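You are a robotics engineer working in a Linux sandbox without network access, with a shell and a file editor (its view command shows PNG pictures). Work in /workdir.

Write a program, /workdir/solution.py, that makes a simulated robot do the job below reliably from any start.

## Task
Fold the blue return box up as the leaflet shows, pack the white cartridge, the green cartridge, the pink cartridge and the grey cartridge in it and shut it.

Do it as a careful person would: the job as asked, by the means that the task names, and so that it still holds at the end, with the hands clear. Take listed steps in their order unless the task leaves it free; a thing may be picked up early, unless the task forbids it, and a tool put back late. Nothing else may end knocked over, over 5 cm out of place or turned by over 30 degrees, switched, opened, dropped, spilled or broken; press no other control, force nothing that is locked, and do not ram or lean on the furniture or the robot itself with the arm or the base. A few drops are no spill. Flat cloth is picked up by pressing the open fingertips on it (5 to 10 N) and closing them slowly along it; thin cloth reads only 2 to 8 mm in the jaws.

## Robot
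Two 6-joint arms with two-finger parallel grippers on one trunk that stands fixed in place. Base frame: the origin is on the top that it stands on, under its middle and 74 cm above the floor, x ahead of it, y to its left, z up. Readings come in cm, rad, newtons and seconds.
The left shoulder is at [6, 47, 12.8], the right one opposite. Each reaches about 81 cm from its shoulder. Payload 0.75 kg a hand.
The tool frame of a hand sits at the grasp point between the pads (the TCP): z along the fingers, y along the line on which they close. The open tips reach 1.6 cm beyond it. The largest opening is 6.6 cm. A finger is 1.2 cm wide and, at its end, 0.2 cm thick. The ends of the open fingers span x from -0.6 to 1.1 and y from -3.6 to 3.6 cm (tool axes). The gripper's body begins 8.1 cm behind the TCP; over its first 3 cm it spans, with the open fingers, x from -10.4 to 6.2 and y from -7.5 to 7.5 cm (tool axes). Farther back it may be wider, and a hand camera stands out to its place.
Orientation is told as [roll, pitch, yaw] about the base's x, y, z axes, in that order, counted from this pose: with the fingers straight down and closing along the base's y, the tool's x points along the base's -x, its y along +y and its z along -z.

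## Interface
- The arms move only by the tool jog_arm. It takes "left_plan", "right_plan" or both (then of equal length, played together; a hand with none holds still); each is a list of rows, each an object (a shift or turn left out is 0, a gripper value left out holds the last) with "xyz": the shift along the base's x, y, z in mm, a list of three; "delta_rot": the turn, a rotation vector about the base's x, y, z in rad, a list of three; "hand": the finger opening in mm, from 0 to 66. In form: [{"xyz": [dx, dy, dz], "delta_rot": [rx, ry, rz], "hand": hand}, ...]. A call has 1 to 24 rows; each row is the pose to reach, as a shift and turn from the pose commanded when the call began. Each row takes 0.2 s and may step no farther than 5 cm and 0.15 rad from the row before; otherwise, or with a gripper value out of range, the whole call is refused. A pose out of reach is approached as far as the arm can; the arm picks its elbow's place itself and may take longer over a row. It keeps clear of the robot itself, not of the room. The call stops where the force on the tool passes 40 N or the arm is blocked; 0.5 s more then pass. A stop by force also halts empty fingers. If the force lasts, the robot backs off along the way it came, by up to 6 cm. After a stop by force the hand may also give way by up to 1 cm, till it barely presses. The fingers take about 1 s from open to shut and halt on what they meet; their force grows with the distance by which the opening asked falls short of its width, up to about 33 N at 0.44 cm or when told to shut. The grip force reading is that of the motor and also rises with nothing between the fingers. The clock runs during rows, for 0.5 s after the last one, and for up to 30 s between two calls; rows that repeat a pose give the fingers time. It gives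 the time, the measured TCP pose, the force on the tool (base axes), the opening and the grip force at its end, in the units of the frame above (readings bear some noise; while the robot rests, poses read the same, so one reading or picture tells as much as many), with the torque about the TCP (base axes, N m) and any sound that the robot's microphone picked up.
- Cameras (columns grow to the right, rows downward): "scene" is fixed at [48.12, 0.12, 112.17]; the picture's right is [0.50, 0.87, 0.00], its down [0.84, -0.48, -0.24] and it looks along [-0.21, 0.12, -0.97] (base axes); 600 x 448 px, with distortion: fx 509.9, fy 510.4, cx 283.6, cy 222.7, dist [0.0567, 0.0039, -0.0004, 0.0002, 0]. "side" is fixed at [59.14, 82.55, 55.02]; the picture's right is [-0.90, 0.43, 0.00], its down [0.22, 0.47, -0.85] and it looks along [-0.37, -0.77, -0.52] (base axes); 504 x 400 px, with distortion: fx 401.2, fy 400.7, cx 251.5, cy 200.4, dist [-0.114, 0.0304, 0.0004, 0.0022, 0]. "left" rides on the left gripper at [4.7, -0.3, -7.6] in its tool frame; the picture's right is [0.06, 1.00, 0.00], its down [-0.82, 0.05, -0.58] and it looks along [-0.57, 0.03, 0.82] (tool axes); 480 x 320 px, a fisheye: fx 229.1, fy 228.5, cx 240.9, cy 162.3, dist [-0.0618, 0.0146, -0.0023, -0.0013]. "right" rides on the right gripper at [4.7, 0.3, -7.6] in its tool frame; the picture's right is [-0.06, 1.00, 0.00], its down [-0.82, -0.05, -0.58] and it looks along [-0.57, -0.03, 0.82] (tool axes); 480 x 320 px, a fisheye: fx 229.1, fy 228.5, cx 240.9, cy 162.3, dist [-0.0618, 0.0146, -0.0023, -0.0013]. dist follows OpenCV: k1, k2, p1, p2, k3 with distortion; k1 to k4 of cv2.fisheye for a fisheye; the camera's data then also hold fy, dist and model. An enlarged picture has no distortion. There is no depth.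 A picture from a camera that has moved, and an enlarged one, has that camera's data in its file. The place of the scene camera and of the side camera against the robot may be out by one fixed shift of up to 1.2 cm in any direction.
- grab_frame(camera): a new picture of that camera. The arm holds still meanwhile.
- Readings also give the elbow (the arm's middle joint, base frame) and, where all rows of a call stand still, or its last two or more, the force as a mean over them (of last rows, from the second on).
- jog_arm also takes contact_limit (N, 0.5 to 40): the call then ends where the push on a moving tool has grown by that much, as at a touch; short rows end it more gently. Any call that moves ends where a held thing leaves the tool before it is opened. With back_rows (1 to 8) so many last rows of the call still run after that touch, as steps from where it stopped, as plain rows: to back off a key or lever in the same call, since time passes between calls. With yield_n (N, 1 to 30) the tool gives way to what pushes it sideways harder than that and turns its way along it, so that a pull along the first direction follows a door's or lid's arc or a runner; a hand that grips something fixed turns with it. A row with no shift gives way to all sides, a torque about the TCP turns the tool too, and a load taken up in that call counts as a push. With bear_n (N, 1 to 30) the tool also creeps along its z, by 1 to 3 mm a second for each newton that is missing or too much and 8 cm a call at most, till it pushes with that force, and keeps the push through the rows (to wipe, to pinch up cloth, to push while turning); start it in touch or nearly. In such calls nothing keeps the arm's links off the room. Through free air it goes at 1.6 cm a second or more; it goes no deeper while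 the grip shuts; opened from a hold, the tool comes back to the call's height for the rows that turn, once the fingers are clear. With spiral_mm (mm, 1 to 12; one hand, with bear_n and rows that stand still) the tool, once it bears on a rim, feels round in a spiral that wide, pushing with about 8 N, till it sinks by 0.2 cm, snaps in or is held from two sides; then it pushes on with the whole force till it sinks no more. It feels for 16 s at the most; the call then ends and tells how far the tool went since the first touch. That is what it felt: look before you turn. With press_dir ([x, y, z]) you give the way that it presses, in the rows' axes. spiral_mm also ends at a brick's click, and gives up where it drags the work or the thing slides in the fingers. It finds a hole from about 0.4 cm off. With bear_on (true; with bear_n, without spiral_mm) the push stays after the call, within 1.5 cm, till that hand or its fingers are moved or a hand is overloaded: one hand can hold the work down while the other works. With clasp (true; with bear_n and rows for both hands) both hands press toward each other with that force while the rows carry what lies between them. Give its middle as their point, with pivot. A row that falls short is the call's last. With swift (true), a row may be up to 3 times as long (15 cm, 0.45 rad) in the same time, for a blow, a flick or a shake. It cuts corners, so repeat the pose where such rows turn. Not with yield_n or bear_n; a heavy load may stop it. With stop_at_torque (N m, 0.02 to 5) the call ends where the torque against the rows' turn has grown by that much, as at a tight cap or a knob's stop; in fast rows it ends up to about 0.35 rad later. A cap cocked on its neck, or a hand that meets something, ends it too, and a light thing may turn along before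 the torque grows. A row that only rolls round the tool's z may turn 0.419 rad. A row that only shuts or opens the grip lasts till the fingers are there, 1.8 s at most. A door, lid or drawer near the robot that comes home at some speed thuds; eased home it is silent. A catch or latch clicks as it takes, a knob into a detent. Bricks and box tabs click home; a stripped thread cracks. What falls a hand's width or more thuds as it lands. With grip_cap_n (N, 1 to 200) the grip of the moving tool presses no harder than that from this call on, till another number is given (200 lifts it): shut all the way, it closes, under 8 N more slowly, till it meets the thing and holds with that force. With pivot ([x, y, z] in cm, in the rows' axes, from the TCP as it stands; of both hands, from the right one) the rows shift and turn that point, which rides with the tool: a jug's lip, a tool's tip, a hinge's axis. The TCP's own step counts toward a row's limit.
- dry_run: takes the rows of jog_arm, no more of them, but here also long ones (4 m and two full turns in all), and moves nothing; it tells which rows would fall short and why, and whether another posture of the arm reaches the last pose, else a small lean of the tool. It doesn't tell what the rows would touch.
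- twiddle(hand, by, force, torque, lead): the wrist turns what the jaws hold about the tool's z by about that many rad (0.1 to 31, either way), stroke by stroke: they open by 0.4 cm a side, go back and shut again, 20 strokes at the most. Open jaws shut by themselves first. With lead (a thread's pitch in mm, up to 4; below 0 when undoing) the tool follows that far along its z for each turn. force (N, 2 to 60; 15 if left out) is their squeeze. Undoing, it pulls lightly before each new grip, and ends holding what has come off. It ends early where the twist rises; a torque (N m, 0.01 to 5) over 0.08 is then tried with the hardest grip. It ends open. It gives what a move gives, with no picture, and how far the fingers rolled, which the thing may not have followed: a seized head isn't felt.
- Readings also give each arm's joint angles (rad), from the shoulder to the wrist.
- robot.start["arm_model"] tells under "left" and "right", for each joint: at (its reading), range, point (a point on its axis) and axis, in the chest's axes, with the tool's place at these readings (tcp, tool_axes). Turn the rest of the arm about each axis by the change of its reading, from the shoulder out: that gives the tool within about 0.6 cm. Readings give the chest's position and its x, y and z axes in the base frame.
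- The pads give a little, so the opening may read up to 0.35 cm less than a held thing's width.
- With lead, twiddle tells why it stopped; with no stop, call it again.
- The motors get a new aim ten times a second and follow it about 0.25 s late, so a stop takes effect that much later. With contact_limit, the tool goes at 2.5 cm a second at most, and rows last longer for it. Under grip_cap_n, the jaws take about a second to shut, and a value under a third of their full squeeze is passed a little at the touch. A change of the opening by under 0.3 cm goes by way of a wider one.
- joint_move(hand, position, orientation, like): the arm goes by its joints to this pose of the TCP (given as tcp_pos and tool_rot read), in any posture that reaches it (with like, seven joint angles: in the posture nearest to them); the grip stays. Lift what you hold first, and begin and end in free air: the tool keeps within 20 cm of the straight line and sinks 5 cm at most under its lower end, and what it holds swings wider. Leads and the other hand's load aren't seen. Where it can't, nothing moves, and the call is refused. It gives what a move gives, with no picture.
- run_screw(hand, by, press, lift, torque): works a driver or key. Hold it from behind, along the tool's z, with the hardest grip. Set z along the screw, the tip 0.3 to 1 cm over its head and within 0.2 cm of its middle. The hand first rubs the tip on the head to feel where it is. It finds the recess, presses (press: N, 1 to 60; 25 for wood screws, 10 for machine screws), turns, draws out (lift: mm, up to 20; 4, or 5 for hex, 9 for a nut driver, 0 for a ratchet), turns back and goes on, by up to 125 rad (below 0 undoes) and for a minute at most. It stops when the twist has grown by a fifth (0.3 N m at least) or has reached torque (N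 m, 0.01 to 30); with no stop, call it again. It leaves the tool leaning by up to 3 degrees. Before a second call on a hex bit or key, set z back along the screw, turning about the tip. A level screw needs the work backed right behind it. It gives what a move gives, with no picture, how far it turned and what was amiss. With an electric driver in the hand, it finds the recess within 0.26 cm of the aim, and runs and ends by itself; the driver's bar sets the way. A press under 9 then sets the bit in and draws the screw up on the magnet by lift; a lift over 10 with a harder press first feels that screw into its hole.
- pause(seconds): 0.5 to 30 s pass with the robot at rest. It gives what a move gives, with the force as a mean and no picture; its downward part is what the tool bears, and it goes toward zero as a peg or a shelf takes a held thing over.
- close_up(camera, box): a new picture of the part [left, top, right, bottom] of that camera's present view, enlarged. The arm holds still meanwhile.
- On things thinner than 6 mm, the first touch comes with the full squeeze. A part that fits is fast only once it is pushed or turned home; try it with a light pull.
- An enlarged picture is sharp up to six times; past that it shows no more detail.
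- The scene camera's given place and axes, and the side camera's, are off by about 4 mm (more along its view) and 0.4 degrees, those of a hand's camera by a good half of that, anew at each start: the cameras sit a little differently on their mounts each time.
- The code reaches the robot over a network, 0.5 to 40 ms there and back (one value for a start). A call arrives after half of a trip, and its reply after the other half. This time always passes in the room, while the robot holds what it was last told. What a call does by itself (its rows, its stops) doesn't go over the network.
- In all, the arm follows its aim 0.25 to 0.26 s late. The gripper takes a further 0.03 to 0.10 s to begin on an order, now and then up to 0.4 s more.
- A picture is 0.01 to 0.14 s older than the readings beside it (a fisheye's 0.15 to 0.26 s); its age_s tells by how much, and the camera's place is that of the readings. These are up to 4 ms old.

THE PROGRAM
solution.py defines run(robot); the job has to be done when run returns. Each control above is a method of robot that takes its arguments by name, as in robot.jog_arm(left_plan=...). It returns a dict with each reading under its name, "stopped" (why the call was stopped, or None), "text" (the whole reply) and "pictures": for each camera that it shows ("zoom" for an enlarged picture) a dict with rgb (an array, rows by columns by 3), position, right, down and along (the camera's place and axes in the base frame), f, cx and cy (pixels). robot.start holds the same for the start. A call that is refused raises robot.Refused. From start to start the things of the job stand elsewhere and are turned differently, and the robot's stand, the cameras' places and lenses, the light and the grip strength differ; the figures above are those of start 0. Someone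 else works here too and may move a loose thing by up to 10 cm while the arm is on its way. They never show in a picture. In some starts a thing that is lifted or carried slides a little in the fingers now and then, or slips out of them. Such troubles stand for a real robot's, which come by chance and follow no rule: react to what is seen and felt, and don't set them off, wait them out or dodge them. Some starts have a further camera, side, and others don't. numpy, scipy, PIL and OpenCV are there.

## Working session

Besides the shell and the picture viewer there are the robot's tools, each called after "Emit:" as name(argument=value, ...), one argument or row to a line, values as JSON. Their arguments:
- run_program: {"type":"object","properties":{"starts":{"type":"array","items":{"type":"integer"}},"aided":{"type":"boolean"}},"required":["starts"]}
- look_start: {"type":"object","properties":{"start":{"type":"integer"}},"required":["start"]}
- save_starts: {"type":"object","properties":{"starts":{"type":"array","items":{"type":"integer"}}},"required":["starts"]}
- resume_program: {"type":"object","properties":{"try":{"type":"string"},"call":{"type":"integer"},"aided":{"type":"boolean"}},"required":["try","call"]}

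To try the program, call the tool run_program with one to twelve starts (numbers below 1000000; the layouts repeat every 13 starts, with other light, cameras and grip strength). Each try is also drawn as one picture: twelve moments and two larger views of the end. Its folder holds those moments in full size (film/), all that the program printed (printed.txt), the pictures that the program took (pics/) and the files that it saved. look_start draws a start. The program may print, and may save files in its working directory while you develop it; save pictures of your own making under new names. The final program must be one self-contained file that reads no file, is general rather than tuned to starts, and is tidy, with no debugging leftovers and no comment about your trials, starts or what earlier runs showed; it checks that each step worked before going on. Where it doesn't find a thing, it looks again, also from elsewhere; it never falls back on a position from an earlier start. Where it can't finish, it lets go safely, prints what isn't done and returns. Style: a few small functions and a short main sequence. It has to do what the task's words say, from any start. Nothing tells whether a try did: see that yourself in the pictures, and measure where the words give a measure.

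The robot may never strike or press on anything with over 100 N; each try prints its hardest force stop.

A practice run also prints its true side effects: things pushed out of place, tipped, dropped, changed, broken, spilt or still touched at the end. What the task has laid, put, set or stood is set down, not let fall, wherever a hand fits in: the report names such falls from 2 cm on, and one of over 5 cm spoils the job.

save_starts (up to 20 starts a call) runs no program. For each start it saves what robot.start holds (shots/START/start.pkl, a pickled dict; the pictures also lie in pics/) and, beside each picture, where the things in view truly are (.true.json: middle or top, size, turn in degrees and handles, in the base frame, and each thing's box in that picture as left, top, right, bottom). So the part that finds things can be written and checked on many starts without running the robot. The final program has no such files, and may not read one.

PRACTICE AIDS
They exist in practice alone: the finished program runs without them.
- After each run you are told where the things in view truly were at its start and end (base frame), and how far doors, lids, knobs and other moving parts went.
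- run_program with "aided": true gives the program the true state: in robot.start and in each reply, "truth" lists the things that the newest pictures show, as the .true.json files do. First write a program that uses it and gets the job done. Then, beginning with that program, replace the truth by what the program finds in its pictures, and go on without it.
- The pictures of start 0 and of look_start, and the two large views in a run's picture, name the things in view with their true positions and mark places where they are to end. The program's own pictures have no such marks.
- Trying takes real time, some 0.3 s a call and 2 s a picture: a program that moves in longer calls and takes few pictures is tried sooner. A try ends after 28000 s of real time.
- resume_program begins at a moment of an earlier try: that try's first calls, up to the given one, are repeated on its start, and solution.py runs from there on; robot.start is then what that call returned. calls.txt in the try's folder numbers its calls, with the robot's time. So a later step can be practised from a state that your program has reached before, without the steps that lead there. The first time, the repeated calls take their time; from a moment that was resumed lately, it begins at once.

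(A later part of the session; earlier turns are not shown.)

Emit:
resume_program(
  try="runs/045_start0",
  call=183,
  aided=true,
)

```text
start 0: the program ran to its end; ended at 257 s after 31 calls; force stops 0; side effects: filter box left front ear is still touched; filter box left back ear is still touched; picture: runs/047_start0/film.png
truly, at the start (base frame, cm): blue return box middle [26.3, -10.1, 0.2], turned 69.0 degrees; white cartridge middle [33.4, 44.7, 1.5], turned 168.0 degrees; blue return box inside top [26.0, -9.9, 0.3], turned 69.0 degrees; green cartridge middle [31.7, 38.2, 1.5], turned 162.0 degrees; pink cartridge middle [30.0, 31.8, 1.5], turned 168.0 degrees; grey cartridge middle [28.3, 25.3, 1.5], turned 162.0 degrees; blue return box left front ear middle [30.5, -26.1, 0.2], turned to -0.0 degrees (shut 90.0, open 0.0); small filter tray middle [30.8, 35.0, 0.6], turned 165.0 degrees; blue return box left inner wall middle [18.9, -29.6, 0.2], turned to 0.0 degrees (shut 90.0, open 0.0); blue return box left wall top middle [20.1, -26.4, 0.2], turned to 0.0 degrees (shut 90.0, open 0.0); blue return box left outer wall middle [21.3, -23.2, 0.2], turned to 0.0 degrees (shut 90.0, open 0.0); blue return box front wall middle [35.5, -13.6, 0.2], turned to 0.0 degrees (shut 90.0, open 0.0); blue return box left back ear middle [12.5, -19.2, 0.2], turned to 0.0 degrees (shut 90.0, open 0.0); blue return box right inner wall middle [33.8, 9.5, 0.2], turned to 0.0 degrees (shut 90.0, open 0.0)
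truly, at the end (base frame, cm): blue return box middle [32.5, 3.7, 0.2], turned 90.0 degrees; white cartridge middle [33.4, 44.7, 1.5], turned 168.0 degrees; blue return box inside top [32.1, 3.7, 0.3], turned 90.0 degrees; green cartridge middle [31.7, 38.3, 1.5], turned 162.0 degrees; pink cartridge middle [30.0, 31.8, 1.5], turned 168.0 degrees; grey cartridge middle [28.3, 25.3, 1.5], turned 162.0 degrees; blue return box left back ear middle [28.8, -7.2, 3.2], turned to 83.0 degrees (shut 90.0, open 0.0); blue return box right lid wing middle [25.8, 15.7, 13.1], turned to 1.2 degrees (shut 90.0, open 0.0); blue return box left front ear middle [36.7, -8.3, 3.3], turned to 59.8 degrees (shut 90.0, open 0.0); blue return box left outer wall middle [32.5, -10.3, 0.2], turned to 0.6 degrees (shut 90.0, open 0.0); blue return box right back ear middle [28.8, 14.0, 3.2], turned to 92.6 degrees (shut 90.0, open 0.0); blue return box left lid wing middle [25.8, -8.4, 13.1], turned to -1.4 degrees (shut 90.0, open 0.0); blue return box right front ear middle [36.3, 14.9, 3.3], turned to 75.6 degrees (shut 90.0, open 0.0); blue return box right inner wall middle [32.4, 23.3, 4.4], turned to 13.8 degrees (shut 90.0, open 0.0); blue return box right outer wall middle [32.4, 17.6, 1.0], turned to 16.1 degrees (shut 90.0, open 0.0); blue return box right wall top middle [32.4, 20.9, 2.1], turned to 14.8 degrees (shut 90.0, open 0.0)
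truly, parts that move: blue return box left front ear turns from 90 (shut) to 0 (open) degrees: -0 at the start, -0 to 65.9 on the way, 59.8 at the end; blue return box left inner wall turns from 90 (shut) to 0 (open) degrees: 0 at the start, 0 to 0.1 on the way, 0.1 at the end; blue return box left wall top turns from 90 (shut) to 0 (open) degrees: 0 at the start, -0.1 to 0 on the way, -0.1 at the end; blue return box left outer wall turns from 90 (shut) to 0 (open) degrees: 0 at the start, 0 to 0.9 on the way, 0.6 at the end; blue return box front wall turns from 90 (shut) to 0 (open) degrees: 0 at the start, 0 to 88.4 on the way, 87.5 at the end; blue return box left back ear turns from 90 (shut) to 0 (open) degrees: 0 at the start, 0 to 89 on the way, 83 at the end; blue return box right inner wall turns from 90 (shut) to 0 (open) degrees: 0 at the start, 0 to 13.8 on the way, 13.8 at the end; blue return box left lid wing turns from 90 (shut) to 0 (open) degrees: -1.4 at the start, -1.4 to -1.4 on the way, -1.4 at the end
184  be-=89 fe-=64 left lid wing=-1 B=88 F=88 fe+=71 [([32.0, 3.6, 0.3], 91.0, 1)]
191 4.4 A[ 7.3  -4.33  3.13] F[-11.3  12.8  -0.9] fe+=171 be-=89 fe-=64 F=88 o-=1 left lid wing=-1 o+=7 be+=63 t+=15 [([32.1, 3.6, 0.3], 91.0, 1)]
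193 5 A[ 6.94 -4.9   3.07] F[-11.8  12.4   0.6] fe+=172 be-=88 fe-=65 F=88 o-=1 left lid wing=-1 o+=8 be+=63 t+=15 [([32.4, 3.6, 0.3], 90.0, 1)]
195 5.4 A[ 6.82 -5.21  3.01] F[-13.6  11.5  -0.9] fe+=172 be-=87 fe-=66 F=88 o-=1 left lid wing=-1 o+=8 be+=63 t+=15 [([32.6, 3.5, 0.3], 89.0, 1)]
196  fe+=172 be-=87 fe-=66 F=88 o-=1 left lid wing=-1 o+=8 be+=63 t+=15 [([32.6, 3.5, 0.3], 89.0, 1)]
199 WALLS be-=87@133 fe-=66@129 right lid wing=1@88 fe+=94@130 left lid wing=-1@88 be+=64@128 o+=8 i+=14 [32.6, 3.5, 0.3] 89.0 1
206 4.4 A[7.06 4.29 3.44] F[-10.5  11.9   0.8] be+=164 be-=86 fe-=65 B=89 o-=1 fe+=94 o+=18 left lid wing=-1 right lid wing=1 [([32.6, 3.5, 0.2], 89.0, 0)]
208 5 A[6.8  4.82 3.4 ] F[ 13.4 -11.8  -1.6] be+=172 be-=86 fe-=64 B=89 o-=1 left lid wing=-1 fe+=94 o+=18 right lid wing=1 [([32.6, 3.5, 0.2], 89.0, 0)]
210 5.4 A[6.84 5.31 3.2 ] F[ 13.1 -12.6  -2.1] be+=172 be-=84 fe-=59 B=90 o-=1 left lid wing=-1 fe+=94 o+=19 right lid wing=1 [([32.3, 3.7, 0.2], 91.0, 0)]
211  be+=172 be-=84 fe-=59 B=90 o-=1 left lid wing=-1 fe+=94 o+=19 right lid wing=1 [([32.2, 3.7, 0.2], 91.0, 0)]
214 WALLS be-=83@134 right lid wing=1@90 fe-=60@128 be+=93@134 left lid wing=-1@90 fe+=76@132 i+=14 o+=16 t+=15 [32.5, 3.7, 0.2] 90.0 0
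```

```bash
cd /workdir; ls; ls dev; wc -l dev/*.py
```

```text
__pycache__
dev
pics
runs
shots
solution.py
start0
view
dbg.py
e1.py
e10.py
e11.py
e12.py
e13.py
e14.py
e15.py
e16.py
e17.py
e18.py
e19.py
e2.py
e20.py
e21.py
e22.py
e23.py
e24.py
e25.py
e26.py
e27.py
e28.py
e29.py
e3.py
e30.py
e31.py
e32.py
e33.py
e34.py
e35.py
e36.py
e4.py
e5.py
e6.py
e7.py
e8.py
e9.py
id1.py
id2.py
id3.py
ik.py
job.py
k1.py
k2.py
k3.py
k4.py
kin.py
lib.py
m.py
mk.sh
model.py
old
rect.py
steps.py
t1.py
t2.py
top.py
util.py
z.sh
   95 dev/dbg.py
   28 dev/e1.py
   22 dev/e10.py
   26 dev/e11.py
   15 dev/e12.py
   10 dev/e13.py
   29 dev/e14.py
   19 dev/e15.py
   20 dev/e16.py
   28 dev/e17.py
   24 dev/e18.py
   26 dev/e19.py
   24 dev/e2.py
    8 dev/e20.py
   20 dev/e21.py
   14 dev/e22.py
   12 dev/e23.py
   16 dev/e24.py
   51 dev/e25.py
   21 dev/e26.py
   10 dev/e27.py
   14 dev/e28.py
   14 dev/e29.py
   32 dev/e3.py
   13 dev/e30.py
   12 dev/e31.py
   62 dev/e32.py
   22 dev/e33.py
   12 dev/e34.py
   16 dev/e35.py
   13 dev/e36.py
   12 dev/e4.py
   15 dev/e5.py
   26 dev/e6.py
   25 dev/e7.py
   14 dev/e8.py
   25 dev/e9.py
   26 dev/id1.py
   22 dev/id2.py
   26 dev/id3.py
   40 dev/ik.py
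   62 dev/job.py
   16 dev/k1.py
   17 dev/k2.py
    7 dev/k3.py
    8 dev/k4.py
   24 dev/kin.py
  191 dev/lib.py
   13 dev/m.py
  111 dev/model.py
   28 dev/rect.py
   87 dev/steps.py
   25 dev/t1.py
   22 dev/t2.py
   18 dev/top.py
   45 dev/util.py
 1633 total
```

```bash
cd /workdir/dev; cat lib.py job.py steps.py
```

```text
import re

import cv2
import numpy as np
from scipy.optimize import least_squares
from scipy.spatial.transform import Rotation

X, Y, Z = np.eye(3)
SIDES = ("left", "right")
SHOULDER = {"left": np.array([6, 47, 12.8]), "right": np.array([6, -47, 12.8])}
UPPER_ARM, FOREARM, WRIST = 30.6, 30.0, 20.0
TIP = 1.6
OPEN = 6.6


def unit(v):
    return np.asarray(v, float) / np.linalg.norm(v)


def rot(v):
    return Rotation.from_rotvec(v).as_matrix()


def rotvec(R):
    return Rotation.from_matrix(R).as_rotvec()


def frame(z, y):
    """Tool axes with the fingers along z, closing as nearly along y as they can."""
    z = unit(z)
    y = unit(y - z * (z @ y))
    return np.column_stack([np.cross(y, z), y, z])


def heavy_joints(side, p, R):
    """Angles of waist, shoulder and elbow at a tool pose, and the tool's twist for a turn of each."""
    d = p - WRIST * R[:, 2] - SHOULDER[side]
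    out = unit([d[0], d[1], 0])
    far = min(np.linalg.norm(d), UPPER_ARM + FOREARM - .01)
    lift = np.arctan2(d[2], d @ out) + np.arccos((UPPER_ARM**2 + far**2 - FOREARM**2) / (2 * UPPER_ARM * far))
    bend = np.arccos((UPPER_ARM**2 + FOREARM**2 - far**2) / (2 * UPPER_ARM * FOREARM))
    elbow = SHOULDER[side] + UPPER_ARM * (np.cos(lift) * out + np.sin(lift) * Z)
    axis = np.cross(out, Z)
    twists = [np.r_[np.cross(a, p - c), a] for a, c in ((Z, SHOULDER[side]), (axis, SHOULDER[side]), (axis, elbow))]
    return np.array([np.arctan2(d[1], d[0]), lift, bend]), np.array(twists).T


def posture(side, p, R, raised):
    """Joint angles at a tool pose, with the wrist bent up (raised) or down."""
    (waist, lift, bend), _ = heavy_joints(side, p, R)
    out = np.array([np.cos(waist), np.sin(waist), 0])
    along = -np.cos(lift + bend) * out - np.sin(lift + bend) * Z
    across = np.cross(Z, out)
    below = np.cross(across, along)
    way = -1 if raised else 1
    pitch = way * np.arccos(R[:, 2] @ along)
    swivel = np.arctan2(way * R[:, 2] @ across, way * R[:, 2] @ below)
    x = rot(along * swivel) @ rot(across * pitch) @ below
    roll = np.arctan2(np.cross(x, R[:, 0]) @ R[:, 2], x @ R[:, 0])
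    s = 1 if side == "right" else -1
    return [s * waist, np.pi / 2 - lift - .1974, 0, np.pi - bend + .1974, s * swivel, pitch, s * roll]


class Arm:
    """One arm's aim, with an allowance for the sag and the friction of its soft joints."""

    def __init__(self, side, reading):
        self.side = side
        self.read(reading)
        self.aim = self.sent = self.pose
        self.sag, self.drag, self.adrift = np.zeros(6), np.zeros(3), False

    def read(self, reading):
        rpy = reading[self.side + "_tool_rot"]
        self.pose = np.array(reading[self.side + "_tcp_pos"]), Rotation.from_euler("xyz", rpy).as_matrix() @ np.diag([-1., 1, -1])
        self.force = np.array(reading[self.side + "_ft_force"])
        self.gap = reading[self.side + "_finger_gap"]

    def friction(self, pose):
        reach = np.linalg.norm((pose[0] - 10 * pose[1][:, 2] - SHOULDER[self.side])[:2])
        return heavy_joints(self.side, *pose)[1] @ (self.drag * [.0035, .00033 * reach, .007])

    def command(self, p, R):
        """The pose to ask for so that the tool gets from its last aim to this one."""
        turn = heavy_joints(self.side, p, R)[0] - heavy_joints(self.side, *self.aim)[0]
        self.drag = np.clip(self.drag + turn / .002, -1, 1)
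        self.aim = p, R
        extra = self.sag + self.friction(self.aim)
        return p + extra[:3], rot(extra[3:]) @ R

    def guess(self):
        """After the robot has changed its command by itself: takes the present pose as the aim."""
        self.aim = self.pose
        self.sent, self.adrift = self.command(*self.pose), True

    def learn(self):
        """In free air: takes the present pose as the aim and keeps what it lags behind the command."""
        if self.adrift:
            self.guess()
        self.aim, self.adrift = self.pose, False
        p, R = self.pose
        self.sag = np.r_[self.sent[0] - p, rotvec(self.sent[1] @ R.T)] - self.friction(self.pose)

    def rows(self, path):
        """Rows for jog_arm that lead through the poses."""
        rows, (p0, R0) = [], self.sent
        for pose in path:
            p, R = self.command(*pose)
            d, w = p - self.sent[0], rotvec(R @ self.sent[1].T)
            share = min(1, 4.9 / (np.linalg.norm(d) + 1e-9), .148 / (np.linalg.norm(w) + 1e-9))
            self.sent = p, R = self.sent[0] + share * d, rot(share * w) @ self.sent[1]
            rows.append({"xyz": (10 * (p - p0)).tolist(), "delta_rot": rotvec(R @ R0.T).tolist()})
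        return rows


def line(a, b, step=3., turn=.1, rows=1):
    """Poses from a (left out) to b."""
    w = rotvec(b[1] @ a[1].T)
    n = int(np.ceil(max(rows, np.linalg.norm(b[0] - a[0]) / step, np.linalg.norm(w) / turn)))
    return [(a[0] + (b[0] - a[0]) * k / n, rot(w * k / n) @ a[1]) for k in range(1, n + 1)]


class Bot:
    def __init__(self, robot):
        self.robot = robot
        self.arms = {side: Arm(side, robot.start) for side in SIDES}
        self.last = robot.start

    def call(self, name, **args):
        reply = getattr(self.robot, name)(**args)
        if "left_tcp_pos" in reply:
            self.last = reply
            for arm in self.arms.values():
                arm.read(reply)
        return reply

    def play(self, paths, gaps=None, **options):
        """Runs the hands through lists of poses; returns why it was stopped, if it was."""
        done, count = 0, max(map(len, paths.values()))
        while done < count:
            part = range(done, min(done + 24, count))
            plans = {side + "_plan": self.arms[side].rows([path[min(k, len(path) - 1)] for k in part]) for side, path in paths.items()}
            for side, gap in (gaps or {}).items():
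                for row, k in zip(plans[side + "_plan"], part):
                    row["hand"] = 10. * np.broadcast_to(gap, count)[k]
            reply = self.call("jog_arm", **plans, **options)
            stopped, short = reply["stopped"], "out of reach" in reply["text"]
            for arm in map(self.arms.get, paths):
                if stopped:
                    arm.sent, arm.aim, arm.adrift = arm.pose, arm.pose, False
                elif short or "bear_n" in options:
                    arm.guess()
            if stopped and "held thing left" in stopped:
                done += int(re.search(r"row (\d+)", stopped)[1])
            elif stopped or short:
                return stopped or "out of reach"
            else:
                done = part.stop

    def glide(self, poses, gaps=None, step=3., **options):
        """Straight lines through each hand's poses, the hands keeping pace."""
        paths = {side: [self.arms[side].aim] for side in poses}
        for goals in zip(*poses.values()):
            rows = max(len(line(path[-1], goal, step)) for path, goal in zip(paths.values(), goals))
            for path, goal in zip(paths.values(), goals):
                path += line(path[-1], goal, step, rows=rows)
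        return self.play({side: path[1:] for side, path in paths.items()}, gaps, **options)

    def move(self, side, poses, gap=None, step=3., **options):
        return self.glide({side: poses}, None if gap is None else {side: gap}, step, **options)

    def swing(self, side, pose, raised=False):
        """By the joints, through free air."""
        arm, (p, R) = self.arms[side], pose
        rpy = Rotation.from_matrix(R @ np.diag([-1., 1, -1])).as_euler("xyz")
        before = heavy_joints(side, *arm.aim)[0]
        self.call("joint_move", hand=side, position=p.tolist(), orientation=rpy.tolist(), like=posture(side, p, R, raised))
        arm.sent, arm.drag, arm.adrift = pose, np.sign(heavy_joints(side, p, R)[0] - before), False
        arm.learn()

    def settle(self, side, within=.12):
        """In free air: makes up for what the tool still lacks of its aim."""
        arm = self.arms[side]
        goal = arm.aim
        for _ in range(4):
            arm.learn()
            if np.linalg.norm(goal[0] - arm.pose[0]) < within or "out of reach" in self.last["text"]:
                break
            self.play({side: [goal] * 2})
        else:
            arm.learn()


def aimed(along, mount):
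    """Tool axes with the fingers along the first direction and the bulky side of the gripper toward the second."""
    z = unit(along)
    x = -unit(mount - z * (z @ mount))
    return np.column_stack([x, np.cross(z, x), z])


def slope(toward, degrees):
    """The direction that dips by so many degrees below a level one."""
    return np.cos(np.radians(degrees)) * toward - np.sin(np.radians(degrees)) * Z


def tip_at(point, R, gap=0., finger=-Z):
    """The tool pose that puts one fingertip (the one on the given side; by default the lower) on a point."""
    side = np.sign(np.round(R[:, 1] @ finger, 1))
    return point - R @ [.25, side * gap / 2, TIP], R


def shifted(pose, by):
    return pose[0] + by, pose[1]


def touch(bot, poses, depth):
    """Lowers the hands to about their poses until each rests on something, and presses on by depth."""
    bot.glide({side: [shifted(pose, 1. * Z)] for side, pose in poses.items()}, step=.8)
    arms = {side: bot.arms[side] for side in poses}
    lag = {side: arm.pose[0][2] - arm.aim[0][2] for side, arm in arms.items()}
    held = dict.fromkeys(poses, 0.)
    for _ in range(9):
        free = [side for side in poses if held[side] < .22]
        if not free:
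            break
        bot.glide({side: [shifted(arms[side].aim, -.3 * Z)] for side in free})
        held.update({side: arms[side].pose[0][2] - arms[side].aim[0][2] - lag[side] for side in free})
    light = [side for side in poses if held[side] < depth - .05]
    if light:
        bot.glide({side: [shifted(arms[side].aim, (held[side] - depth) * Z)] for side in light})


class Box:
    """Where the box lies: u runs along its length, v toward its lid."""

    def __init__(self, x, y, yaw, z=0.):
        self.R, self.origin, self.yaw = rot(Z * yaw), np.array([x, y, z], float), yaw
        self.U, self.V = self.R[:, 0], self.R[:, 1]

    def __call__(self, u, v, z):
        return self.origin + self.R @ [u, v, z]


def seen_by_hand(bot, side, box, flat):
    """The box in the readings of one arm, from its camera's picture of the panels that lie flat."""
    pic, tcp = bot.call("grab_frame", camera=side)["pictures"][side], bot.arms[side].pose[0]

    def world(x):
        Q = rot(x[3:]).T
        return Q @ box.R, Q @ (box.origin - tcp - x[:3]) + tcp
    x, count = fit_outline([pic], world, np.zeros(6), *outline_points(flat, .3), (30, 20, 10, 5, 3), np.array([.5, .5, .3, .1, .1, .1]))
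    print("  look", side, x[:3], np.degrees(x[3:]), count)
    return Box(*(box.origin - x[:3])[:2], box.yaw, box.origin[2] - x[2])


HOME = Box(27, -16, np.pi / 2)
L, Rt = SIDES


DOWN = [0, 0, -1]


def press(bot, poses, force, **options):
    """Takes the hands to their poses, just over something, and lets them down on it."""
    bot.glide({side: [pose] for side, pose in poses.items()})
    bot.play({side: [pose] * 7 for side, pose in poses.items()}, bear_n=force, press_dir=DOWN, **options)


def square_up(bot, box):
    """Both hands press on the ends of the blank and slide it to its working place; the right one stays on it."""
    at = {L: (15, 0), Rt: (-21, 0)}
    axes = {L: aimed(slope(-Y, 72), X), Rt: aimed(slope(Y, 80), -Y + .3 * X)}
    over = lambda place, z: {side: tip_at(place(*at[side], z), axes[side]) for side in SIDES}
    for side, pose in over(box, 14).items():
        bot.swing(side, pose)
    bot.glide({side: [pose] for side, pose in over(box, 3).items()}, {L: 0, Rt: 0})
    for side in SIDES:
        bot.settle(side, .2)
    press(bot, over(box, 1), 4)
    start = {side: bot.arms[side].aim for side in SIDES}
    paths = {side: [] for side in SIDES}
    for share in np.linspace(0, 1, 21)[1:]:
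        place = Box(*(box.origin + share**.7 * (HOME.origin - box.origin))[:2], box.yaw + share * (HOME.yaw - box.yaw))
        for side in SIDES:
            paths[side].append(shifted(start[side], place(*at[side], 0) - box(*at[side], 0)))
    bot.play(paths, bear_n=4, press_dir=DOWN)
    bot.play({Rt: [bot.arms[Rt].aim] * 3}, bear_n=6, press_dir=DOWN, bear_on=True)
    bot.move(L, [shifted(bot.arms[L].aim, 3 * Z), shifted(bot.arms[L].aim, 12 * Z + 5 * Y)], gap=OPEN)


def pry(bot, side, edge, inward, R):
    """Bends a flat flap up: a fingertip on the table is pushed against its edge and raised."""
    arm = bot.arms[side]
    press(bot, {side: tip_at(edge - .8 * inward + .9 * Z, R, OPEN)}, 2)
    bot.move(side, [shifted(arm.aim, 1.2 * inward)], step=.3)
    bot.play({side: [arm.aim] * 6}, {side: np.linspace(5.5, .3, 6)})
    bot.move(side, [shifted(arm.aim, 1.5 * inward + 2.2 * Z)], step=.4)


def on_ear(box, end, wall, angle, bend, skew):
    """The tool pose that holds an ear: its wall folded by angle, the ear by bend, the fingers askew on it."""
    t, bend, skew = np.radians([angle, bend, skew])
    out = np.cos(t) * wall * box.V + np.sin(t) * Z
    ear = np.cos(bend) * end * box.U + np.sin(bend) * (np.cos(t) * Z - np.sin(t) * wall * box.V)
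    return box(end * 10.47, wall * 6.65, .15) + 4.1 * out + 2.8 * ear, aimed(-np.cos(skew) * ear - np.sin(skew) * out, out)


def ear_grip(box, wall, angle):
    """The left hand's pose on the way of a wall; the ear's bend keeps the gripper off the table."""
    return on_ear(box, 1, wall, angle, np.interp(angle, [0, 45, 90, 175], [42, 42, 5, -36]), np.interp(angle, [30, 80], [-14 if wall < 0 else -3, 21]))


def backed(pose, by):
    return shifted(pose, -by * pose[1][:, 2])


def grip(bot, side, gap=0):
    bot.play({side: [bot.arms[side].aim] * 6}, {side: gap})
    return bot.arms[side].gap


def push_ears(bot, side, box, end):
    """Sweeps both ears of one end inward, past square, with the shut fingers."""
    R = aimed(slope(-end * box.U, 38), Z)
    for wall in (-1, 1):
        way = [(19, 10.5, 4), (14.3, 10.3, 3.3), (14, 6, 3.3), (12, 4, 3.5), (9.5, 4, 3.5), (7.5, 5, 3.5), (9, 3.5, 4), (19, 2, 5)]
        bot.move(side, [tip_at(box(end * u, wall * v, z), R) for u, v, z in way], gap=0, step=1.5)


def wall_pose(box, end, u, z, dip, gap):
    """The pose for working on an end wall, by the place of the outer fingertip."""
    R = aimed(slope(-end * box.U, dip), -box.V)
    return tip_at(box(end * u, -.5, z), R, gap, end * box.U - Z)


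def follow(bot, side, keys, pose, rows=4):
    """Runs through poses given by key values, the last of which is the opening."""
    keys = np.array(keys, float)
    values = np.concatenate([np.linspace(a, b, rows + 1)[1:] for a, b in zip(keys, keys[1:])])
    return bot.play({side: [pose(*value) for value in values]}, {side: values[:, -1]})
```

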